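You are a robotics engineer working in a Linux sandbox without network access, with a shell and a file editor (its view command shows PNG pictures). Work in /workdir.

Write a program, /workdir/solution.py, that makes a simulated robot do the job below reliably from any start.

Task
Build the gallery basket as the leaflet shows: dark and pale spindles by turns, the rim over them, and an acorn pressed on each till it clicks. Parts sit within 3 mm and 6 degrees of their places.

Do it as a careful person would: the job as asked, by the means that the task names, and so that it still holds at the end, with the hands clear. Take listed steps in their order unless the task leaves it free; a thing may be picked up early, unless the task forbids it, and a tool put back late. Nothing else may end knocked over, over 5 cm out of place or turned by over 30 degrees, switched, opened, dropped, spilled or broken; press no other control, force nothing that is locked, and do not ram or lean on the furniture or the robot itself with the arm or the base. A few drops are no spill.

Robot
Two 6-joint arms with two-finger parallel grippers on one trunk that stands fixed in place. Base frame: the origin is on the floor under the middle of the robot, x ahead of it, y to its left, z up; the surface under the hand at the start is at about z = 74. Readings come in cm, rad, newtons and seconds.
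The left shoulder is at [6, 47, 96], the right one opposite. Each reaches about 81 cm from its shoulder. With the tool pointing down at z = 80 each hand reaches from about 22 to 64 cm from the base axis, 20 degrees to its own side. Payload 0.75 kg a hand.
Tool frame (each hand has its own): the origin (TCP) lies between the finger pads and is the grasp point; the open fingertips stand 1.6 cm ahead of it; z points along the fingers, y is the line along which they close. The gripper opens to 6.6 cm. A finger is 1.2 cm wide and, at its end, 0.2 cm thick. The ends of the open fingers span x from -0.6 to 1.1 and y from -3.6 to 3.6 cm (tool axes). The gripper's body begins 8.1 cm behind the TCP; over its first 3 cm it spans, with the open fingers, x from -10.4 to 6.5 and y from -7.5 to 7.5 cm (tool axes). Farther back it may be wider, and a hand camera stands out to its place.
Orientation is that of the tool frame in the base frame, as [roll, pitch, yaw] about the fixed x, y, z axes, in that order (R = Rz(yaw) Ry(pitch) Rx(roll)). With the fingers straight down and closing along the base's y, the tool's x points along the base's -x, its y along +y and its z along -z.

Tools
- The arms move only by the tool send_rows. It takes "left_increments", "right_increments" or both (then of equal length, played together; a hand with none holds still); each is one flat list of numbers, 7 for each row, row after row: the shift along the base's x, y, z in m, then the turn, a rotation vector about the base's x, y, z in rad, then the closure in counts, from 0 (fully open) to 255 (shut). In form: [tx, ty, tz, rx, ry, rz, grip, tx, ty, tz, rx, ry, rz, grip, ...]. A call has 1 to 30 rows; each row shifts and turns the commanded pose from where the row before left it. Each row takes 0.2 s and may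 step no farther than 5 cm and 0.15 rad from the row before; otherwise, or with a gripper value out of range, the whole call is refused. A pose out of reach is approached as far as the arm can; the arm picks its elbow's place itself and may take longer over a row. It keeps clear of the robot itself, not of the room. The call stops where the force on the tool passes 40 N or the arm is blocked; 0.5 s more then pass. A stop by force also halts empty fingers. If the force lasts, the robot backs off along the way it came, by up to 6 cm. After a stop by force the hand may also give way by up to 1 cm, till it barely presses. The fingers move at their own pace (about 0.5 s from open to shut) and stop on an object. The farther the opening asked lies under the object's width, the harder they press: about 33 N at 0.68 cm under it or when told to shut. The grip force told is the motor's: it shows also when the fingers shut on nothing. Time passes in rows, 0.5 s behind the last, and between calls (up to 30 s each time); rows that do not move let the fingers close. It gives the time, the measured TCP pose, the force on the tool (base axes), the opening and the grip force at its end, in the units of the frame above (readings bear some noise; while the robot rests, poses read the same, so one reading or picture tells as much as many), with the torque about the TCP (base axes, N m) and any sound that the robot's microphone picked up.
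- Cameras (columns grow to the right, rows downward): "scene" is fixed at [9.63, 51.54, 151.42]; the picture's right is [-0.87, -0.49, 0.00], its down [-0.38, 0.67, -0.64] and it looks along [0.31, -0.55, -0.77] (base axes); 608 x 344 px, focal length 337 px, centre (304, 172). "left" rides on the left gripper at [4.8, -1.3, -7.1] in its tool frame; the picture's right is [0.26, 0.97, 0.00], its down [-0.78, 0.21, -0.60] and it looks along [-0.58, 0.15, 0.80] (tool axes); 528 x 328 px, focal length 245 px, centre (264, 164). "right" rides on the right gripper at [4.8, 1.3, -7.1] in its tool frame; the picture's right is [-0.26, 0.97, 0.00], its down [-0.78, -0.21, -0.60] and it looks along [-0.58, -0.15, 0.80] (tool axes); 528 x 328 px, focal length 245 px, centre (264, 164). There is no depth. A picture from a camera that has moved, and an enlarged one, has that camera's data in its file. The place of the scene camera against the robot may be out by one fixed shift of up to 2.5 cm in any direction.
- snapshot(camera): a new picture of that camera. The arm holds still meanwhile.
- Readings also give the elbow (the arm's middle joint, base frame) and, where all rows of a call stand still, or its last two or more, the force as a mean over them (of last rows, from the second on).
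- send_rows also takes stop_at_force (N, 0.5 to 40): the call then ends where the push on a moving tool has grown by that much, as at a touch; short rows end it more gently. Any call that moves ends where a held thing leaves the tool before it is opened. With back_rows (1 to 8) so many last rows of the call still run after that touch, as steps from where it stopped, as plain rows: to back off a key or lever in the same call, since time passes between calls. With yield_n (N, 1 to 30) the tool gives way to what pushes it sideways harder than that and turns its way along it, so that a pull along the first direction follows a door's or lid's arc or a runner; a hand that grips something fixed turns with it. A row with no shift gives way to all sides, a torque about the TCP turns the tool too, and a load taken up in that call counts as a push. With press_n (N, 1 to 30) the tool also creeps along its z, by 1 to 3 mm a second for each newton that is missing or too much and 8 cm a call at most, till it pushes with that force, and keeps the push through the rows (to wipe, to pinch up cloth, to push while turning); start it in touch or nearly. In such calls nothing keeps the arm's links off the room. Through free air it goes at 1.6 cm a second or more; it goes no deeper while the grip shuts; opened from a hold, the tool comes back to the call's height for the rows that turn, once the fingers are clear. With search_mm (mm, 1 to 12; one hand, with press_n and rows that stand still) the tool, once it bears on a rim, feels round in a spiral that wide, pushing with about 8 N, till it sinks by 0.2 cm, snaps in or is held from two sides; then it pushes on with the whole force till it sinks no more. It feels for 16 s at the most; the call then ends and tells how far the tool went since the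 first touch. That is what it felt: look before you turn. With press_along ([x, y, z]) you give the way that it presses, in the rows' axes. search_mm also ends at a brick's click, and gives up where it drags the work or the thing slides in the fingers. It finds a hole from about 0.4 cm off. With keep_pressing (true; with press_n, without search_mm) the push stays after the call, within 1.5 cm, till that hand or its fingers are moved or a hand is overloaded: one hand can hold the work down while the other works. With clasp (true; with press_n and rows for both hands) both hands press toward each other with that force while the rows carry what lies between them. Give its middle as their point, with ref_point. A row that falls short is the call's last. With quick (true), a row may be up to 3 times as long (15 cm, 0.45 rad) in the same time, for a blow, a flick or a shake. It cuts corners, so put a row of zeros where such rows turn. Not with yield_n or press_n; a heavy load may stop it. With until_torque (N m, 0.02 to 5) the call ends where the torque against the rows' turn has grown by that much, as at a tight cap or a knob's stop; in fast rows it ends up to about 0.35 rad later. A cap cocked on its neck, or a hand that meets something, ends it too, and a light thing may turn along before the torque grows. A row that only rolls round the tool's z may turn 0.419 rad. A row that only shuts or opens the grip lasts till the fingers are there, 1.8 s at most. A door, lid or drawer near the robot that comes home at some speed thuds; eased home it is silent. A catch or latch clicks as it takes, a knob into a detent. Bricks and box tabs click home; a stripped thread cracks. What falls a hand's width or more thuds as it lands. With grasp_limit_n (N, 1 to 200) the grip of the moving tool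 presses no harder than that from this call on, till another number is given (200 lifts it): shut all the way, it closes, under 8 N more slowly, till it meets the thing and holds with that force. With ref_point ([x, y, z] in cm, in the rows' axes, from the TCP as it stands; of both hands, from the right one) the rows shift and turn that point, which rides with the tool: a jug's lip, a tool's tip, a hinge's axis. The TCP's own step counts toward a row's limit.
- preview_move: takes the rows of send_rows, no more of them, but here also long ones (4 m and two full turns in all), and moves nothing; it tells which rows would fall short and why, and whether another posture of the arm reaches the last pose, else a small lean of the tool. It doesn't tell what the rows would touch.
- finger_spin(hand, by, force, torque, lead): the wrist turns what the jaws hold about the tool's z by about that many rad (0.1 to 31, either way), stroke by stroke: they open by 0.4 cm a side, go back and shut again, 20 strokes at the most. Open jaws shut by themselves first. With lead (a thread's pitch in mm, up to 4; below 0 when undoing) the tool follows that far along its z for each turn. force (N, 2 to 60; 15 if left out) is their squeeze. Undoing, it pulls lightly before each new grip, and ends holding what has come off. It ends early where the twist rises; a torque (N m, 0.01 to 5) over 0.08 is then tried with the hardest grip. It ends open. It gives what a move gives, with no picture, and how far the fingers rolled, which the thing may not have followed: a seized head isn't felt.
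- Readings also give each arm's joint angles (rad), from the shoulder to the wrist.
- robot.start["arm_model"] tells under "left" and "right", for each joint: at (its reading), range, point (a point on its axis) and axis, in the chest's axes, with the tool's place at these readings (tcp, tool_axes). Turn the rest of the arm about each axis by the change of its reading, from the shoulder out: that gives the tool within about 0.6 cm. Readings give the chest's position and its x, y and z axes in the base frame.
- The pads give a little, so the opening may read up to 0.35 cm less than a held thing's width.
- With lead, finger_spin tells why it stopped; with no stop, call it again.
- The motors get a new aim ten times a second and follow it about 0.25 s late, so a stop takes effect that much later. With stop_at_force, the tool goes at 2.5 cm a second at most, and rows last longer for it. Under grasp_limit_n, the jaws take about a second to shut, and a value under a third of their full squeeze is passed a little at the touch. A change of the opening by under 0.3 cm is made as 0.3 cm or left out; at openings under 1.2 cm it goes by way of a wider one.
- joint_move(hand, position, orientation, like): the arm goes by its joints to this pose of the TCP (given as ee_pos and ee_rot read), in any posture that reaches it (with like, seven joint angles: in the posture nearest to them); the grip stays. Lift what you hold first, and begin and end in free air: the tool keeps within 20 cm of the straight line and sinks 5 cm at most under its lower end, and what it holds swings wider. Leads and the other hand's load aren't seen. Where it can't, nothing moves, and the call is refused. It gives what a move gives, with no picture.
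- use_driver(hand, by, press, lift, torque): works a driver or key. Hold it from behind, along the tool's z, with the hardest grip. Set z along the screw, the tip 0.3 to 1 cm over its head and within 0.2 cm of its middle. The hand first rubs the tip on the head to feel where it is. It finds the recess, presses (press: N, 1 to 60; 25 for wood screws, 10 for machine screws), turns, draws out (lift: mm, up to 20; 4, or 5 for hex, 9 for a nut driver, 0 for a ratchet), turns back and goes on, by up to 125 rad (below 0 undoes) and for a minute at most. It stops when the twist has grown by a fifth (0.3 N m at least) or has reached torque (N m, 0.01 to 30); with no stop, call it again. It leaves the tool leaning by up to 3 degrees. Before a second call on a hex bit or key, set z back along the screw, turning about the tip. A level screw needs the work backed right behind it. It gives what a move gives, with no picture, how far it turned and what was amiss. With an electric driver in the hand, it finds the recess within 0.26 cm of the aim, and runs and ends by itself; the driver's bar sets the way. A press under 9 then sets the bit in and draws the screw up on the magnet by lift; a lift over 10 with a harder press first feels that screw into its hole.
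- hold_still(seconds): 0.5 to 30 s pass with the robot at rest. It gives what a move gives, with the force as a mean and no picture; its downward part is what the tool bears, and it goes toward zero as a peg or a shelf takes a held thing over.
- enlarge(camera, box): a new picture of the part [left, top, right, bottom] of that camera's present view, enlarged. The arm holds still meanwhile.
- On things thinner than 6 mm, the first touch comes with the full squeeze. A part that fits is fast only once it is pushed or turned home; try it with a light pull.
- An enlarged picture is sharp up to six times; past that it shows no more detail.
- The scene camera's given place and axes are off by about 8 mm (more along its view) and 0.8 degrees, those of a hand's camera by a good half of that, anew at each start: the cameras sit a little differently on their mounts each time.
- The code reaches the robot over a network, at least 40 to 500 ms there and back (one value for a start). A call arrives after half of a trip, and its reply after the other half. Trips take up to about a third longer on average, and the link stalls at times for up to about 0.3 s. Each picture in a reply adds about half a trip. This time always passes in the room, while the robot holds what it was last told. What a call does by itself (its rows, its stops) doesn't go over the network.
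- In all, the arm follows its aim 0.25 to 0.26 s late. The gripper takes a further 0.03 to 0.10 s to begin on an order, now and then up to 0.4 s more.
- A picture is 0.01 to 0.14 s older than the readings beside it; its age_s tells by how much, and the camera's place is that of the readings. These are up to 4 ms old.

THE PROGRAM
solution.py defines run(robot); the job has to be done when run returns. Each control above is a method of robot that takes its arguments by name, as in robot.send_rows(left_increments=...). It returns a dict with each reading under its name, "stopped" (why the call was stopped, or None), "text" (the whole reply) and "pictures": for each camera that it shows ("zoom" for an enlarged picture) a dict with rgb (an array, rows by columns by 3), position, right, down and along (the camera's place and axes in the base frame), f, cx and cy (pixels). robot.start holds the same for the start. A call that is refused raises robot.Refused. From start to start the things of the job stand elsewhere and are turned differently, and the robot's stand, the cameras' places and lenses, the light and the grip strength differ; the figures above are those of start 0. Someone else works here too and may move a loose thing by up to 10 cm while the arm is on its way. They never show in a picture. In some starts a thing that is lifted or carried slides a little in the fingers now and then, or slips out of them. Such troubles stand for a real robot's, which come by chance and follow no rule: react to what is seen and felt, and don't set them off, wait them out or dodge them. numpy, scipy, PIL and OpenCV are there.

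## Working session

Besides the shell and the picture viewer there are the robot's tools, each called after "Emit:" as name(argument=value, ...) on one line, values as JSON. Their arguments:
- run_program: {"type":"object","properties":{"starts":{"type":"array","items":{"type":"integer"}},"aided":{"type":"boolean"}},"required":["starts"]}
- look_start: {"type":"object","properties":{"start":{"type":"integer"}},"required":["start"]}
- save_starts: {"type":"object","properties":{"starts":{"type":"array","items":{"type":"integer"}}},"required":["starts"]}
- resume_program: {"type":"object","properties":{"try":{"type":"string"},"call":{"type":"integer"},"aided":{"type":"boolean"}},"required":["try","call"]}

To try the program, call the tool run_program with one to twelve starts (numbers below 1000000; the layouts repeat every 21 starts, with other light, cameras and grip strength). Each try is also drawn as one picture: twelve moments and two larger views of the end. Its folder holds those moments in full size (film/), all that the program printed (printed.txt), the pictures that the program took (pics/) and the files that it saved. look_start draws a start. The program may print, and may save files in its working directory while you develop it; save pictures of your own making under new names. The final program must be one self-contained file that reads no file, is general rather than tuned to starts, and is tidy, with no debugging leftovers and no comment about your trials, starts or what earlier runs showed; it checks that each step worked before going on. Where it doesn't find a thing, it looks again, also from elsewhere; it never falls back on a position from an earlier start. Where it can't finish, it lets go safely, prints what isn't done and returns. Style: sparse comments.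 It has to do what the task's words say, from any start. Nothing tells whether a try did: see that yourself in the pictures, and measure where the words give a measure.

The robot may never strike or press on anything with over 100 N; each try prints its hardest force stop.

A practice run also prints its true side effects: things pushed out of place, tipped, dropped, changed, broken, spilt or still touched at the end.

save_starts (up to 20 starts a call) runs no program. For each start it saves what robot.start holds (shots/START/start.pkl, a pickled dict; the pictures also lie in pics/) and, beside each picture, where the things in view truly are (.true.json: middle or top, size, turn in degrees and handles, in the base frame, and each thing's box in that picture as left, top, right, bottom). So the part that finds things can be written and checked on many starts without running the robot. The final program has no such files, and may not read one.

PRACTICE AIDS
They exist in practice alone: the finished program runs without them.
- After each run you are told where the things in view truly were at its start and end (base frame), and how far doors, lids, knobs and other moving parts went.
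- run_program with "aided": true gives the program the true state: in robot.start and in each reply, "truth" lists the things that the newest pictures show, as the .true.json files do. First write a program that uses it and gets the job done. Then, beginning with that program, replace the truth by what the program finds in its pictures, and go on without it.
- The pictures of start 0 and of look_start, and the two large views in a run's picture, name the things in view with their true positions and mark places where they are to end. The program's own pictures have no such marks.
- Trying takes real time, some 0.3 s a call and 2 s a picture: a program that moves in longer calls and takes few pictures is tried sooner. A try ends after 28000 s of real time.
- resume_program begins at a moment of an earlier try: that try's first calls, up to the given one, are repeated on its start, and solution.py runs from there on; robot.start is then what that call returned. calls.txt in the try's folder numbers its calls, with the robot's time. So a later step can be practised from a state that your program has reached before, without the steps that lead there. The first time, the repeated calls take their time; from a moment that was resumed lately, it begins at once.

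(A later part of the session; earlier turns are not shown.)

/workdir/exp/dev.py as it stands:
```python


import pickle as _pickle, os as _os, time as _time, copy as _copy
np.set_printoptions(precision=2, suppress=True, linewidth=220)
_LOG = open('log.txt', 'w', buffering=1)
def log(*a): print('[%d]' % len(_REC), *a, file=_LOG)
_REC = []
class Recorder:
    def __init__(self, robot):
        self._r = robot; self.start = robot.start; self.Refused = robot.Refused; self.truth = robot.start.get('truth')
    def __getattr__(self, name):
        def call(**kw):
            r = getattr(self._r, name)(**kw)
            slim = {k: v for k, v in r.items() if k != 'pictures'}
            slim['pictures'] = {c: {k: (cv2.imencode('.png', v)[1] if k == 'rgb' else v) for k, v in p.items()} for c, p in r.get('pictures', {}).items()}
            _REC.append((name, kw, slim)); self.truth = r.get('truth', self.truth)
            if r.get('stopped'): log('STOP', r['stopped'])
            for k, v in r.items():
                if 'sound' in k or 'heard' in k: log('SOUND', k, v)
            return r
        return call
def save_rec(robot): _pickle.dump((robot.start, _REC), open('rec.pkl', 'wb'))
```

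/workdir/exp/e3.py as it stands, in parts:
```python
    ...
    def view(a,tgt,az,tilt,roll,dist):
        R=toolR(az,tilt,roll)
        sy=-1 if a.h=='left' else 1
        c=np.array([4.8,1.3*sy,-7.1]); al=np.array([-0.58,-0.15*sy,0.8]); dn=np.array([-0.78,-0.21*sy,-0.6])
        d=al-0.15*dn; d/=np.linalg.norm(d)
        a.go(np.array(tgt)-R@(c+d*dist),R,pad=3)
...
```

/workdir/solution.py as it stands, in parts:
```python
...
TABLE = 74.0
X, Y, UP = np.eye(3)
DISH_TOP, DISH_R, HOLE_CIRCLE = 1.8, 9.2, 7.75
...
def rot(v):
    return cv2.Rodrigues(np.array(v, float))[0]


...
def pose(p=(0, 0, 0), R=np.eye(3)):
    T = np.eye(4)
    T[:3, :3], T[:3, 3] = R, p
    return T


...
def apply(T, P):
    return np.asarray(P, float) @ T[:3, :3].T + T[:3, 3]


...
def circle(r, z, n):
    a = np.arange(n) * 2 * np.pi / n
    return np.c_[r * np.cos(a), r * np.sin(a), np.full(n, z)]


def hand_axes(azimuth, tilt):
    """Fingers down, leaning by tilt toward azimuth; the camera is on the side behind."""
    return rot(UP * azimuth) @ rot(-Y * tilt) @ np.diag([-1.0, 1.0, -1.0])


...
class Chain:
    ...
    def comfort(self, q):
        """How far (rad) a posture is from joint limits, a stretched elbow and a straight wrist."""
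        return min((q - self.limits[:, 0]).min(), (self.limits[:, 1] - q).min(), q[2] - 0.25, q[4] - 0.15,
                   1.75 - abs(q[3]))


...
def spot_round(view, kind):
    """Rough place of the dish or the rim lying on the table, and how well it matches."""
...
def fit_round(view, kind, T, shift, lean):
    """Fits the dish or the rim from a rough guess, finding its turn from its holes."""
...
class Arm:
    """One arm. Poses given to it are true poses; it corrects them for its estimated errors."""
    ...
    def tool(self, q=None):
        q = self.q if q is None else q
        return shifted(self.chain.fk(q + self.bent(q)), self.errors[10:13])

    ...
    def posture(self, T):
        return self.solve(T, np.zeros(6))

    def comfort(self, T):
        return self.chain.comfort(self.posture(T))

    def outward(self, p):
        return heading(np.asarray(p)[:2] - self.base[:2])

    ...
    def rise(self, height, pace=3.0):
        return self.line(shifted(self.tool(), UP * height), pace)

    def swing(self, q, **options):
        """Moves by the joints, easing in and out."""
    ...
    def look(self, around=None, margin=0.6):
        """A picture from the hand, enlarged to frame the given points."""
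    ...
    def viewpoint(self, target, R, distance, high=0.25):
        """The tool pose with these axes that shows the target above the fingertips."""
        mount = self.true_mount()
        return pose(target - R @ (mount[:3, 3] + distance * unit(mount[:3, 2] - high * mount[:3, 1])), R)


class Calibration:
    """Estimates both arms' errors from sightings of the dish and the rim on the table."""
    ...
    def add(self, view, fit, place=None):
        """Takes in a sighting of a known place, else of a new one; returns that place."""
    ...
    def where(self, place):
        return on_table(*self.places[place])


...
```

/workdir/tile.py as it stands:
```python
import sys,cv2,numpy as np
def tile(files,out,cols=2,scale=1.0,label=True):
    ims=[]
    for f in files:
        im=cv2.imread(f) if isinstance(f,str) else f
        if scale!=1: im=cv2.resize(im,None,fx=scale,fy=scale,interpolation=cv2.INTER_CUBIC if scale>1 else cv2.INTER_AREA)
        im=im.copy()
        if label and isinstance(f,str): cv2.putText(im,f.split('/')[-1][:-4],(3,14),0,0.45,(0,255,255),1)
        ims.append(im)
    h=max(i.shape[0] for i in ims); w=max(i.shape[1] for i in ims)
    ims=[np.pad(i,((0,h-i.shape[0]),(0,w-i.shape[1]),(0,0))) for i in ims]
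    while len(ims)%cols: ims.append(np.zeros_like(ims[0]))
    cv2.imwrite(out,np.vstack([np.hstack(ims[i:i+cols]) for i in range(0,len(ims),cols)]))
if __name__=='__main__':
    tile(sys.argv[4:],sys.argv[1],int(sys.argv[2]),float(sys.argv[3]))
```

Emit:
run_program(starts=[0,1,2])

```text
start 0: the program crashed; ended at 10 s after 8 calls; force stops 0; side effects: none; picture: runs/010_start0/film.png
truly, at the start (base frame, cm): basket dish middle [45.2, -5.1, 74.9], turned -89.0 degrees; walnut spindle middle [59.2, -23.4, 79.6], turned 91.0 degrees; maple spindle middle [54.5, 33.0, 79.6], turned 85.0 degrees; walnut spindle middle [59.3, -28.4, 79.6], turned 91.0 degrees; maple spindle middle [54.1, 28.0, 79.6], turned 85.0 degrees; walnut spindle middle [59.4, -33.4, 79.6], turned 91.0 degrees; maple spindle middle [53.6, 23.1, 79.6], turned 85.0 degrees; walnut spindle middle [59.5, -38.4, 79.6], turned 91.0 degrees; maple spindle middle [53.2, 18.1, 79.6], turned 85.0 degrees; basket rim middle [37.6, 24.1, 74.6], turned 108.0 degrees; acorn finial middle [48.9, -34.6, 74.9], turned 158.0 degrees; acorn finial middle [41.2, -25.6, 74.9], turned -33.0 degrees; acorn finial middle [38.7, -33.4, 74.9], turned -76.0 degrees; acorn finial middle [29.6, -2.3, 74.9], turned 57.0 degrees; acorn finial middle [41.9, -38.7, 74.9], turned -132.0 degrees; acorn finial middle [51.5, -29.6, 74.9], turned 178.0 degrees
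truly, at the end (base frame, cm): basket dish middle [45.2, -5.1, 74.9], turned -89.0 degrees; walnut spindle middle [59.2, -23.4, 79.6], turned 91.0 degrees; maple spindle middle [54.5, 33.0, 79.6], turned 85.0 degrees; walnut spindle middle [59.3, -28.4, 79.6], turned 91.0 degrees; maple spindle middle [54.1, 28.0, 79.6], turned 85.0 degrees; walnut spindle middle [59.4, -33.4, 79.6], turned 91.0 degrees; maple spindle middle [53.6, 23.1, 79.6], turned 85.0 degrees; walnut spindle middle [59.5, -38.4, 79.6], turned 91.0 degrees; maple spindle middle [53.2, 18.1, 79.6], turned 85.0 degrees; basket rim middle [37.6, 24.1, 74.6], turned 108.0 degrees; acorn finial middle [48.9, -34.6, 74.9], turned 158.0 degrees; acorn finial middle [41.2, -25.6, 74.9], turned -33.0 degrees; acorn finial middle [38.7, -33.4, 74.9], turned -76.0 degrees; acorn finial middle [29.6, -2.3, 74.9], turned 57.0 degrees; acorn finial middle [41.9, -38.7, 74.9], turned -132.0 degrees; acorn finial middle [51.5, -29.6, 74.9], turned 178.0 degrees
Traceback (most recent call last):
  File "solution.py", line 671, in run
    try: main(robot)
         ~~~~^^^^^^^
  File "solution.py", line 690, in main
    az = a.outward(cal.where(place)[:3,3])
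                   ~~~~~~~~~^^^^^^^
  File "solution.py", line 645, in where
    return on_table(*self.places[place])
                     ~~~~~~~~~~~^^^^^^^
TypeError: list indices must be integers or slices, not NoneType

start 1: the program ran to its end; ended at 98 s after 62 calls; force stops 0; side effects: none; picture: runs/010_start1/film.png
truly, at the start (base frame, cm): basket dish middle [45.0, 18.4, 74.9], turned -179.0 degrees; walnut spindle middle [52.8, 1.1, 79.6], turned 98.0 degrees; maple spindle middle [61.3, 39.6, 79.6], turned 88.0 degrees; walnut spindle middle [53.5, -3.9, 79.6], turned 98.0 degrees; maple spindle middle [61.2, 34.6, 79.6], turned 88.0 degrees; walnut spindle middle [54.2, -8.8, 79.6], turned 98.0 degrees; maple spindle middle [61.1, 29.6, 79.6], turned 88.0 degrees; walnut spindle middle [55.0, -13.8, 79.6], turned 98.0 degrees; maple spindle middle [60.9, 24.6, 79.6], turned 88.0 degrees; basket rim middle [40.9, 45.0, 74.6], turned 179.0 degrees; acorn finial middle [61.3, -7.9, 74.9], turned 63.0 degrees; acorn finial middle [38.5, -10.7, 74.9], turned 124.0 degrees; acorn finial middle [67.2, -21.9, 74.9], turned 145.0 degrees; acorn finial middle [37.5, 4.9, 74.9], turned 61.0 degrees; acorn finial middle [31.4, -23.5, 74.9], turned 58.0 degrees; acorn finial middle [45.2, -12.7, 74.9], turned -127.0 degrees
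truly, at the end (base frame, cm): basket dish middle [45.0, 18.4, 74.9], turned -179.0 degrees; walnut spindle middle [52.8, 1.1, 79.6], turned 98.0 degrees; maple spindle middle [61.3, 39.6, 79.6], turned 88.0 degrees; walnut spindle middle [53.5, -3.9, 79.6], turned 98.0 degrees; maple spindle middle [61.2, 34.6, 79.6], turned 88.0 degrees; walnut spindle middle [54.2, -8.8, 79.6], turned 98.0 degrees; maple spindle middle [61.1, 29.6, 79.6], turned 88.0 degrees; walnut spindle middle [55.0, -13.8, 79.6], turned 98.0 degrees; maple spindle middle [60.9, 24.6, 79.6], turned 88.0 degrees; basket rim middle [40.9, 45.0, 74.6], turned 179.0 degrees; acorn finial middle [61.3, -7.9, 74.9], turned 63.0 degrees; acorn finial middle [38.5, -10.7, 74.9], turned 124.0 degrees; acorn finial middle [37.5, 4.9, 74.9], turned 61.0 degrees; acorn finial middle [31.4, -23.5, 74.9], turned 58.0 degrees; acorn finial middle [45.2, -12.7, 74.9], turned -127.0 degrees; acorn finial middle [28.2, 0.1, 74.9], turned -70.0 degrees
dish [45.32 17.97] 0.5029323428160785 places 1 cost 46 15

start 2: the program ran to its end; ended at 118 s after 64 calls; force stops 0; side effects: none; picture: runs/010_start2/film.png
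truly, at the start (base frame, cm): basket dish middle [49.6, -3.7, 74.9], turned -91.0 degrees; walnut spindle middle [56.1, -19.0, 79.6], turned 94.0 degrees; maple spindle middle [60.6, 29.7, 79.6], turned 71.0 degrees; walnut spindle middle [56.5, -24.0, 79.6], turned 94.0 degrees; maple spindle middle [59.0, 25.0, 79.6], turned 71.0 degrees; walnut spindle middle [56.9, -28.9, 79.6], turned 94.0 degrees; maple spindle middle [57.3, 20.3, 79.6], turned 71.0 degrees; walnut spindle middle [57.3, -33.9, 79.6], turned 94.0 degrees; maple spindle middle [55.7, 15.6, 79.6], turned 71.0 degrees; basket rim middle [36.8, 20.2, 74.6], turned -178.0 degrees; acorn finial middle [62.6, -3.3, 74.9], turned -76.0 degrees; acorn finial middle [29.6, -13.3, 74.9], turned 46.0 degrees; acorn finial middle [48.5, -29.8, 74.9], turned -84.0 degrees; acorn finial middle [31.4, -2.0, 74.9], turned -139.0 degrees; acorn finial middle [62.9, -8.2, 74.9], turned 124.0 degrees; acorn finial middle [42.4, -16.1, 74.9], turned 51.0 degrees
truly, at the end (base frame, cm): basket dish middle [49.6, -3.7, 74.9], turned -91.0 degrees; walnut spindle middle [56.1, -19.0, 79.6], turned 94.0 degrees; maple spindle middle [60.6, 29.7, 79.6], turned 71.0 degrees; maple spindle middle [59.0, 25.0, 79.6], turned 71.0 degrees; walnut spindle middle [56.9, -28.9, 79.6], turned 94.0 degrees; maple spindle middle [57.3, 20.3, 79.6], turned 71.0 degrees; walnut spindle middle [57.3, -33.9, 79.6], turned 94.0 degrees; maple spindle middle [55.7, 15.6, 79.6], turned 71.0 degrees; basket rim middle [36.8, 20.2, 74.6], turned -178.0 degrees; acorn finial middle [62.6, -3.3, 74.9], turned -76.0 degrees; acorn finial middle [48.5, -29.8, 74.9], turned -84.0 degrees; acorn finial middle [62.9, -8.2, 74.9], turned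 124.0 degrees; acorn finial middle [48.3, -19.6, 74.9], turned 0.0 degrees; drive disc middle [43.0, -61.5, 74.4], turned -90.0 degrees; drilled spindle block middle [56.7, -26.5, 75.0], turned -86.0 degrees; drilled spindle block middle [58.1, 22.7, 75.0], turned -109.0 degrees
dish [49.47 -3.39] 44.54323458822908 places 1 cost 66 17
```

```bash
cd /workdir && cat runs/010_start0/log.txt; cat runs/010_start1/log.txt runs/010_start2/log.txt; ls runs/010_start0/pics; python3 tile.py tmp/a.png 2 1 runs/010_start0/pics/*.png
```

```text
[6] left rim 0.4271585 [37.21 25.02 74.19] 0.9811320754716981 208
[8] left rim 0.89544284 [37.88 24.67 74.62] 0.9869706840390879 303
[6] left rim 0.9169579 [39.72 46.73 75.28] 0.9870550161812298 305
[8] left dish 0.89322746 [44.88 20.53 75.14] 0.990990990990991 220
[8] left rim 0.69502634 [39.59 46.78 76.19] 0.7766666666666666 233
[10] left 0 spot 0.79 share 0.92 n 374 place 0 innov [-0.06  0.08 -0.12] [-0.53  0.42] dcost 3.9
[12] left 0 spot 0.64 share 0.80 n 301 place 0 innov [ 0.18 -0.1  -0.02] [0.05 0.56] dcost 2.3
[14] left 0 spot 0.70 share 0.85 n 346 place 0 innov [ 0.06 -0.06  0.02] [-0.11 -0.2 ] dcost 1.7
[16] left 0 spot 0.75 share 0.83 n 369 place 0 innov [ 0.   -0.    0.03] [0.22 0.31] dcost 4.7
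[18] left 0 spot 0.71 share 0.85 n 344 place 0 innov [-0.04  0.    0.02] [ 0.17 -0.08] dcost 2.0
[20] left 0 spot 0.65 share 0.92 n 341 place 0 innov [-0.02 -0.02  0.03] [ 0.26 -0.05] dcost 3.2
[22] left 0 spot 0.58 share 0.89 n 306 place 0 innov [-0.04 -0.02 -0.03] [-0.13 -0.23] dcost 2.4
[24] left 0 spot 0.54 share 0.91 n 283 place 0 innov [ 0.   -0.    0.02] [0.1  0.17] dcost 0.9
[35] left err [ 0.01  0.09 -0.3  -1.63 -0.78  2.55  0.02 -0.12  0.04  0.04] [ 0.    0.   -0.18 -0.32  0.31  1.  ] [0.08 0.47 0.44]
[41] right 5 spot 0.78 share 0.85 n 358 place 0 innov [-1.95  1.25  0.32] [1.9  1.17] dcost 5.5
[43] right 10 spot 0.87 share 0.90 n 358 place 0 innov [0.44 0.63 0.39] [ 0.47 -0.68] dcost 3.0
[45] right 3 spot 0.73 share 0.84 n 365 place 0 innov [-0.23  0.14  0.  ] [-0.19  0.08] dcost 2.5
[45] skip
[45] skip
[47] right 9 spot 0.86 share 0.90 n 374 place 0 innov [0.   0.02 0.01] [0.15 0.05] dcost 0.6
[49] right 2 spot 0.62 share 0.92 n 339 place 0 innov [-0.09 -0.01 -0.01] [0.31 0.1 ] dcost 5.7
[51] right 10 spot 0.82 share 0.87 n 383 place 0 innov [ 0.07 -0.01  0.03] [0.04 0.08] dcost 5.2
[62] right err [-0.09  0.37 -0.34 -1.82  1.09  2.62  0.03 -0.05  0.12  0.19] [-0.    0.08  0.05 -0.    0.47  0.4 ] [-0.26 -0.57 -0.36]
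[6] left rim 0.39987513 [36.61 18.49 74.64] 0.8983957219251337 168
[8] left dish 0.3206651 [48.62 -6.33 74.46] 0.9888888888888889 89
[8] left rim 0.93548745 [36.21 18.11 73.64] 0.9741100323624595 301
[10] left 2 spot 0.76 share 0.90 n 379 place 0 innov [ 0.09  0.4  -0.15] [-0.79 -0.48] dcost 7.1
[12] left 5 spot 0.74 share 0.76 n 318 place 0 innov [ 0.54 -0.23  0.05] [-0.05  0.25] dcost 1.6
[14] left 0 spot 0.66 share 0.81 n 318 place 0 innov [ 0.08 -0.01  0.13] [-0.04  0.15] dcost 7.1
[14] skip
[16] left 0 spot 0.67 share 0.78 n 324 place 0 innov [-0.02 -0.01 -0.04] [-0.22 -0.1 ] dcost 3.8
[18] left 7 spot 0.71 share 0.91 n 368 place 0 innov [ 0.01 -0.01  0.  ] [ 0.08 -0.01] dcost 0.3
[20] left 0 spot 0.58 share 0.91 n 307 place 0 innov [-0.   -0.05  0.03] [-0.12  0.04] dcost 2.0
[22] left 7 spot 0.70 share 0.92 n 381 place 0 innov [-0.07  0.07 -0.03] [-0.04 -0.07] dcost 9.3
[33] left err [ 0.03 -0.07 -0.14  1.33  1.61 -1.9   0.18  0.11  0.17 -0.02] [ 0.    0.    0.02  0.08  0.32 -0.25] [-0.11  0.18  0.08]
[37] right dish 0.7306949 [49.92 -4.19 74.32] 0.978021978021978 178
[39] right 0 spot 0.73 share 0.94 n 388 place 0 innov [-0.4  -0.46  0.13] [-0.43 -0.4 ] dcost 6.8
[41] right 5 spot 0.72 share 0.91 n 356 place 0 innov [ 0.03  0.25 -0.04] [-0.47  0.14] dcost 2.9
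[43] right 0 spot 0.74 share 0.84 n 350 place 0 innov [0.12 0.18 0.12] [ 0.25 -0.03] dcost 3.1
[45] right 0 spot 0.78 share 0.79 n 353 place 0 innov [0.05 0.   0.03] [-0.21  0.28] dcost 5.8
[47] right 0 spot 0.72 share 0.89 n 374 place 0 innov [-0.02 -0.04 -0.01] [ 0.05 -0.31] dcost 5.4
[49] right 3 spot 0.73 share 0.94 n 377 place 0 innov [ 0.02 -0.04  0.03] [0.12 0.  ] dcost 1.8
[51] right 0 spot 0.58 share 0.95 n 290 place 0 innov [-0.03 -0.02  0.01] [ 0.31 -0.2 ] dcost 4.2
[53] right 5 spot 0.66 share 0.94 n 346 place 0 innov [0.   0.   0.03] [ 0.06 -0.18] dcost 2.1
[64] right err [-0.21 -0.5   0.09  2.04 -0.74  0.78  0.2   0.05  0.15  0.05] [ 0.    0.04 -0.07 -0.61  0.07  0.87] [0.35 0.14 0.19]
000_left.json
000_left.png
000_right.json
000_right.png
000_scene.json
000_scene.png
007_left.json
007_left.png
009_left.json
009_left.png
```

View /workdir/tmp/a.png

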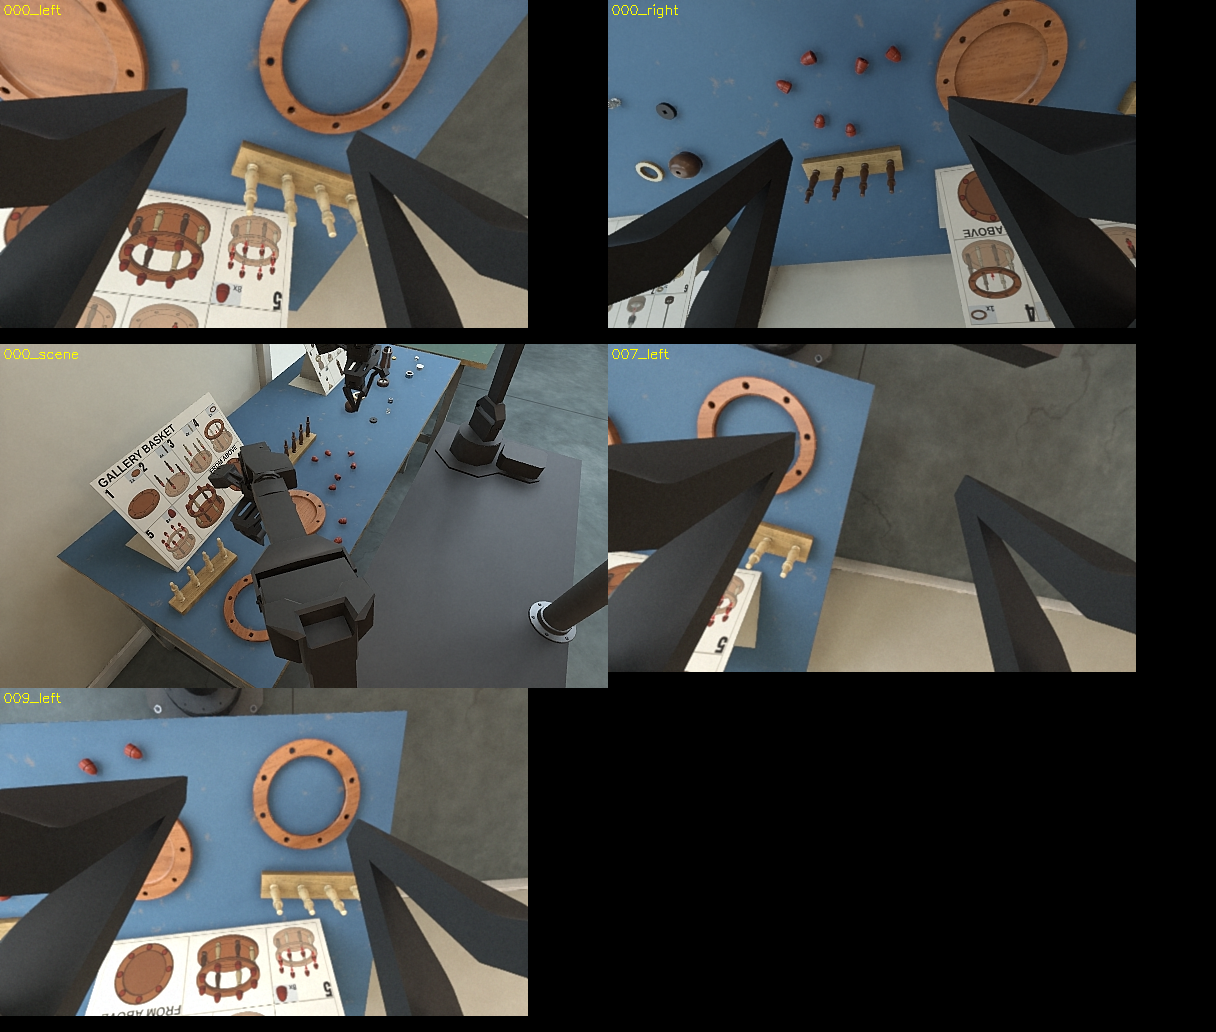

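```bash
cd /workdir && ls runs/010_start1/pics | tr '\n' ' '; python3 tile.py tmp/a.png 3 0.8 runs/010_start1/pics/0{29,32,35,56,59,62}_*.png; python3 tile.py tmp/b.png 4 0.6 runs/010_start1/pics/0{11,13,15,17,19,21,23,25,38,40,42,44,46,48,50,52}_*.png
```

```text
000_left.json 000_left.png 000_right.json 000_right.png 000_scene.json 000_scene.png 007_left.json 007_left.png 009_left.json 009_left.png 012_zoom.json 012_zoom.png 014_zoom.json 014_zoom.png 017_zoom.json 017_zoom.png 019_zoom.json 019_zoom.png 022_zoom.json 022_zoom.png 025_zoom.json 025_zoom.png 027_zoom.json 027_zoom.png 030_zoom.json 030_zoom.png 035_left.json 035_left.png 038_left.json 038_left.png 041_left.json 041_left.png 045_right.json 045_right.png 047_right.json 047_right.png 050_zoom.json 050_zoom.png 052_zoom.json 052_zoom.png 055_zoom.json 055_zoom.png 057_zoom.json 057_zoom.png 060_zoom.json 060_zoom.png 063_zoom.json 063_zoom.png 068_right.json 068_right.png 071_right.json 071_right.png 075_right.json 075_right.png [ WARN:0@0.009] global loadsave.cpp:275 findDecoder imread_('runs/010_start1/pics/029_*.png'): can't open/read file: check file path/integrity
Traceback (most recent call last):
  File "/workdir/tile.py", line 15, in <module>
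    tile(sys.argv[4:],sys.argv[1],int(sys.argv[2]),float(sys.argv[3]))
    ~~~~^^^^^^^^^^^^^^^^^^^^^^^^^^^^^^^^^^^^^^^^^^^^^^^^^^^^^^^^^^^^^^
  File "/workdir/tile.py", line 6, in tile
    if scale!=1: im=cv2.resize(im,None,fx=scale,fy=scale,interpolation=cv2.INTER_CUBIC if scale>1 else cv2.INTER_AREA)
                    ~~~~~~~~~~^^^^^^^^^^^^^^^^^^^^^^^^^^^^^^^^^^^^^^^^^^^^^^^^^^^^^^^^^^^^^^^^^^^^^^^^^^^^^^^^^^^^^^^^
cv2.error: OpenCV(4.12.0) /io/opencv/modules/imgproc/src/resize.cpp:4208: error: (-215:Assertion failed) !ssize.empty() in function 'resize'

[ WARN:0@0.008] global loadsave.cpp:275 findDecoder imread_('runs/010_start1/pics/011_*.png'): can't open/read file: check file path/integrity
Traceback (most recent call last):
  File "/workdir/tile.py", line 15, in <module>
    tile(sys.argv[4:],sys.argv[1],int(sys.argv[2]),float(sys.argv[3]))
    ~~~~^^^^^^^^^^^^^^^^^^^^^^^^^^^^^^^^^^^^^^^^^^^^^^^^^^^^^^^^^^^^^^
  File "/workdir/tile.py", line 6, in tile
    if scale!=1: im=cv2.resize(im,None,fx=scale,fy=scale,interpolation=cv2.INTER_CUBIC if scale>1 else cv2.INTER_AREA)
                    ~~~~~~~~~~^^^^^^^^^^^^^^^^^^^^^^^^^^^^^^^^^^^^^^^^^^^^^^^^^^^^^^^^^^^^^^^^^^^^^^^^^^^^^^^^^^^^^^^^
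cv2.error: OpenCV(4.12.0) /io/opencv/modules/imgproc/src/resize.cpp:4208: error: (-215:Assertion failed) !ssize.empty() in function 'resize'
```

View /workdir/tmp/a.png

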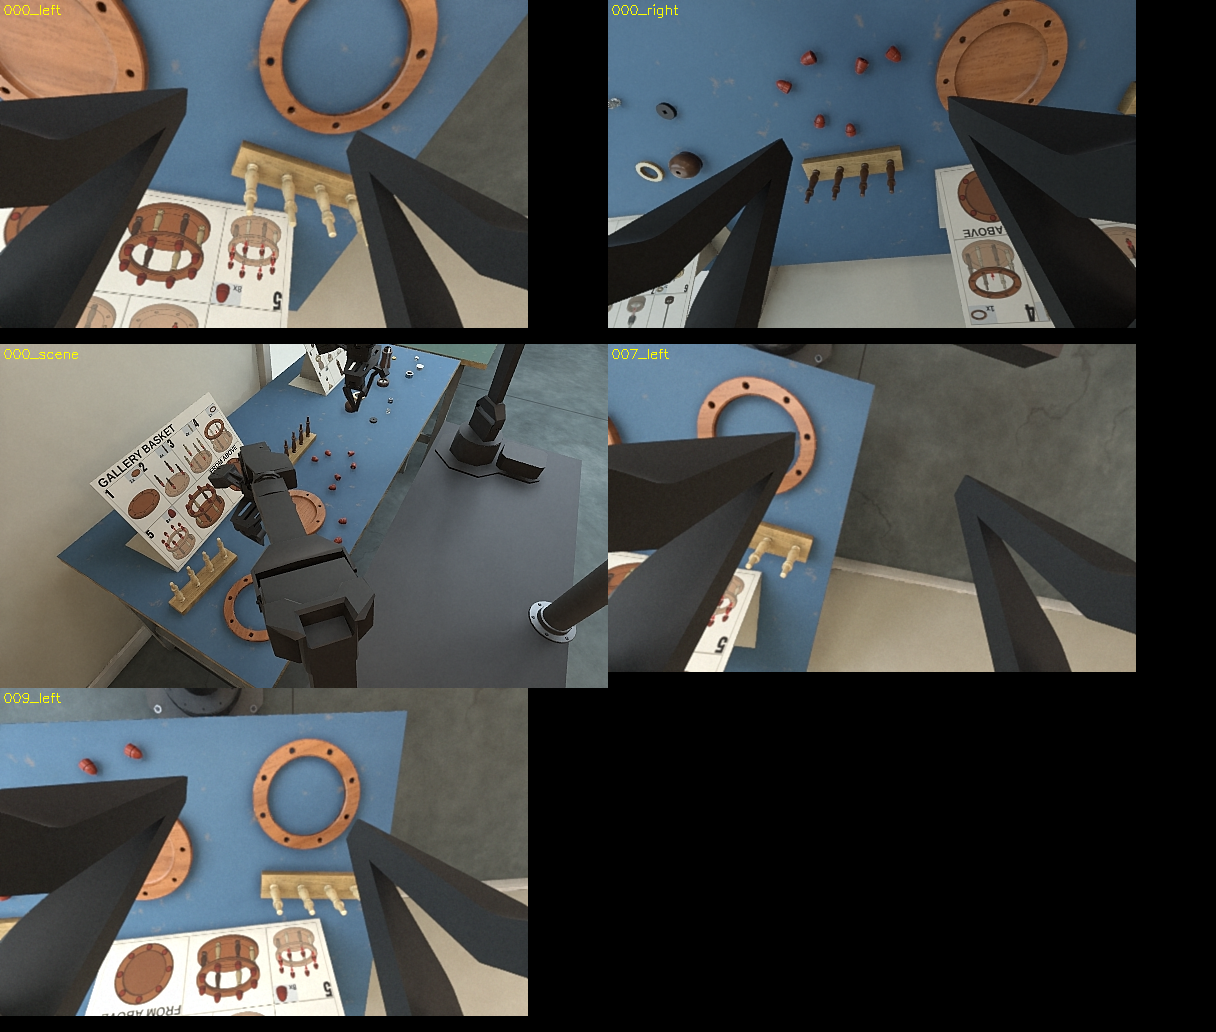

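View /workdir/tmp/b.png

```text
The path /workdir/tmp/b.png does not exist. Please provide a valid path.
```

```bash
cd /workdir && python3 tile.py tmp/a.png 3 0.8 runs/010_start1/pics/0{35,38,41,68,71,75}_*.png; python3 tile.py tmp/b.png 4 0.6 runs/010_start1/pics/*zoom.png
```

```text
(no output)
```

View /workdir/tmp/a.png

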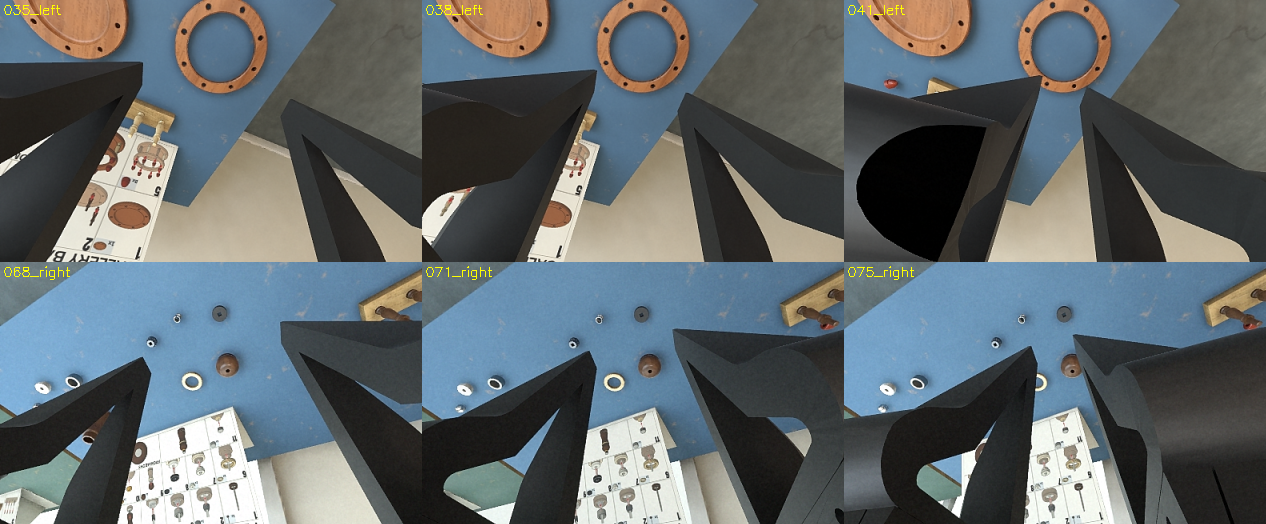

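View /workdir/tmp/b.png

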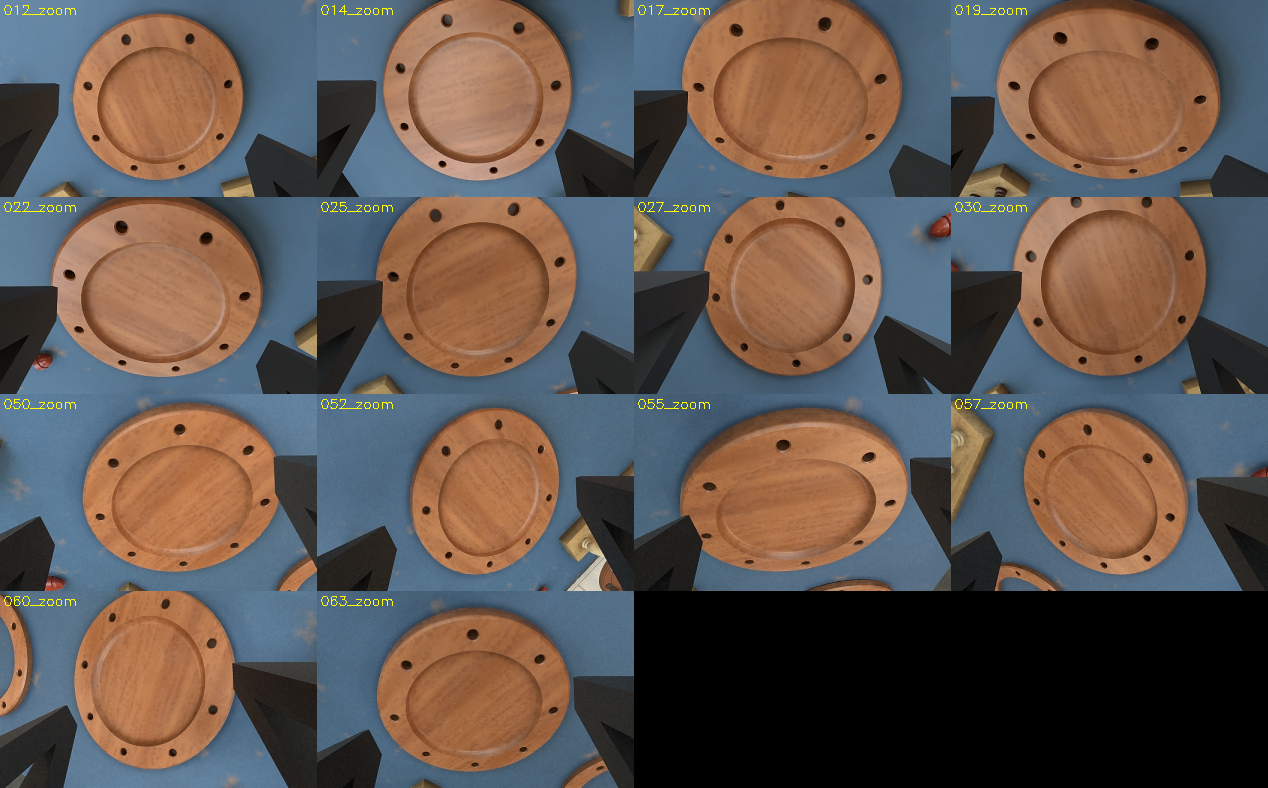

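```bash
cd /workdir && cat > exp/e6.py <<'EOF'


class Job:
    def __init__(self, robot):
        self.arms = self.left, self.right = Arm(robot, "left"), Arm(robot, "right")
        self.calibration = Calibration(self.arms)
        self.place = {"dish": None, "rim": None}
        self.views = []

    def park(self, arm):
        arm.swing(arm.posture(pose(arm.base * (1, 1, 0) + (27, 0, TABLE + 35), hand_axes(0, 0))))

    def lookout(self, arm, target, distance, turn=0.0, tilt=-0.3, roll=0.0, high=0.2, lowest=TABLE + 16):
        for k in range(20):
            R = hand_axes(arm.outward(target) + turn * 0.95 ** k, tilt + 0.06 * k) @ rot(UP * roll)
            T = arm.viewpoint(target, R, distance + 0.5 * k, high)
            if arm.comfort(T) > 0.1 and T[2, 3] > lowest:
                return T

    def sight(self, view, kinds=("dish", "rim")):
        for kind in kinds:
            T, score = spot_round(view, kind)
            if score > 0.3:
                fit = fit_round(view, kind, T, 1.5, 0.05)
                c0 = self.calibration.cost
                if fit.share > 0.65 and fit.count > 120:
                    self.place[kind] = self.calibration.add(view, fit, self.place[kind])
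                log(view.arm.side, kind, '%.2f share %.2f n %d' % (score, fit.share, fit.count), fit.T[:3, 3], self.place[kind], 'dcost %.1f' % (self.calibration.cost - c0))

    def survey(self, arm):
        for x, y in ((32, 42), (50, 40), (64, 24), (48, 18), (32, 18), (34, -4), (56, -2)):
            T = self.lookout(arm, np.array([x, arm.sign * y, TABLE]), 42, lowest=TABLE + 27)
            if T is None: log('skip', x, y); continue
            arm.swing(arm.posture(T), rest=1)
            self.views.append(arm.look())
            self.sight(self.views[-1])

    def calibrate(self, arm):
        for turn, tilt, roll, distance in ((0, -0.1, 1.5, 27), (0.7, 0.3, 0, 26), (0, 0.45, 0, 27), (-0.7, 0.3, 0, 26),
                                           (0, -0.1, -1.5, 26), (0, 0.5, -2.6, 25), (0, -0.3, 0, 24)):
            D = self.calibration.where(self.place["dish"])
            T = self.lookout(arm, D[:3, 3] + UP * DISH_TOP, distance, turn, tilt, roll)
            if T is None: log('skip'); continue
            arm.swing(arm.posture(T), rest=1)
            self.views.append(arm.look(apply(D, circle(DISH_R, 1, 16)), 2.0))
            self.sight(self.views[-1], ("dish",))

    def begin(self):
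        for arm in self.arms:
            arm.rise(max(0, TABLE + 32 - arm.tool()[2, 3]))
            self.park(arm)
        self.survey(self.left)
        self.park(self.left)
        self.survey(self.right)
        self.calibrate(self.right)
        self.park(self.right)
        self.calibrate(self.left)
        self.park(self.left)


def run(robot):
    robot = Recorder(robot)
    job = Job(robot)
    try:
        job.begin()
        for a in job.arms:
            log(a.side, 'err', np.degrees(a.errors[:10]), a.errors[10:16], np.degrees(a.errors[16:]))
        print('places', np.round(job.calibration.places, 2).tolist(), 'cost %.0f' % job.calibration.cost, len(job.calibration.sightings))
    finally:
        save_rec(robot)
        _pickle.dump([a.errors for a in job.arms], open('errors.pkl', 'wb'))
EOF
cat src/*.py exp/dev.py exp/e6.py > solution.py && python3 -c "import solution"
```

```text
(no output)
```

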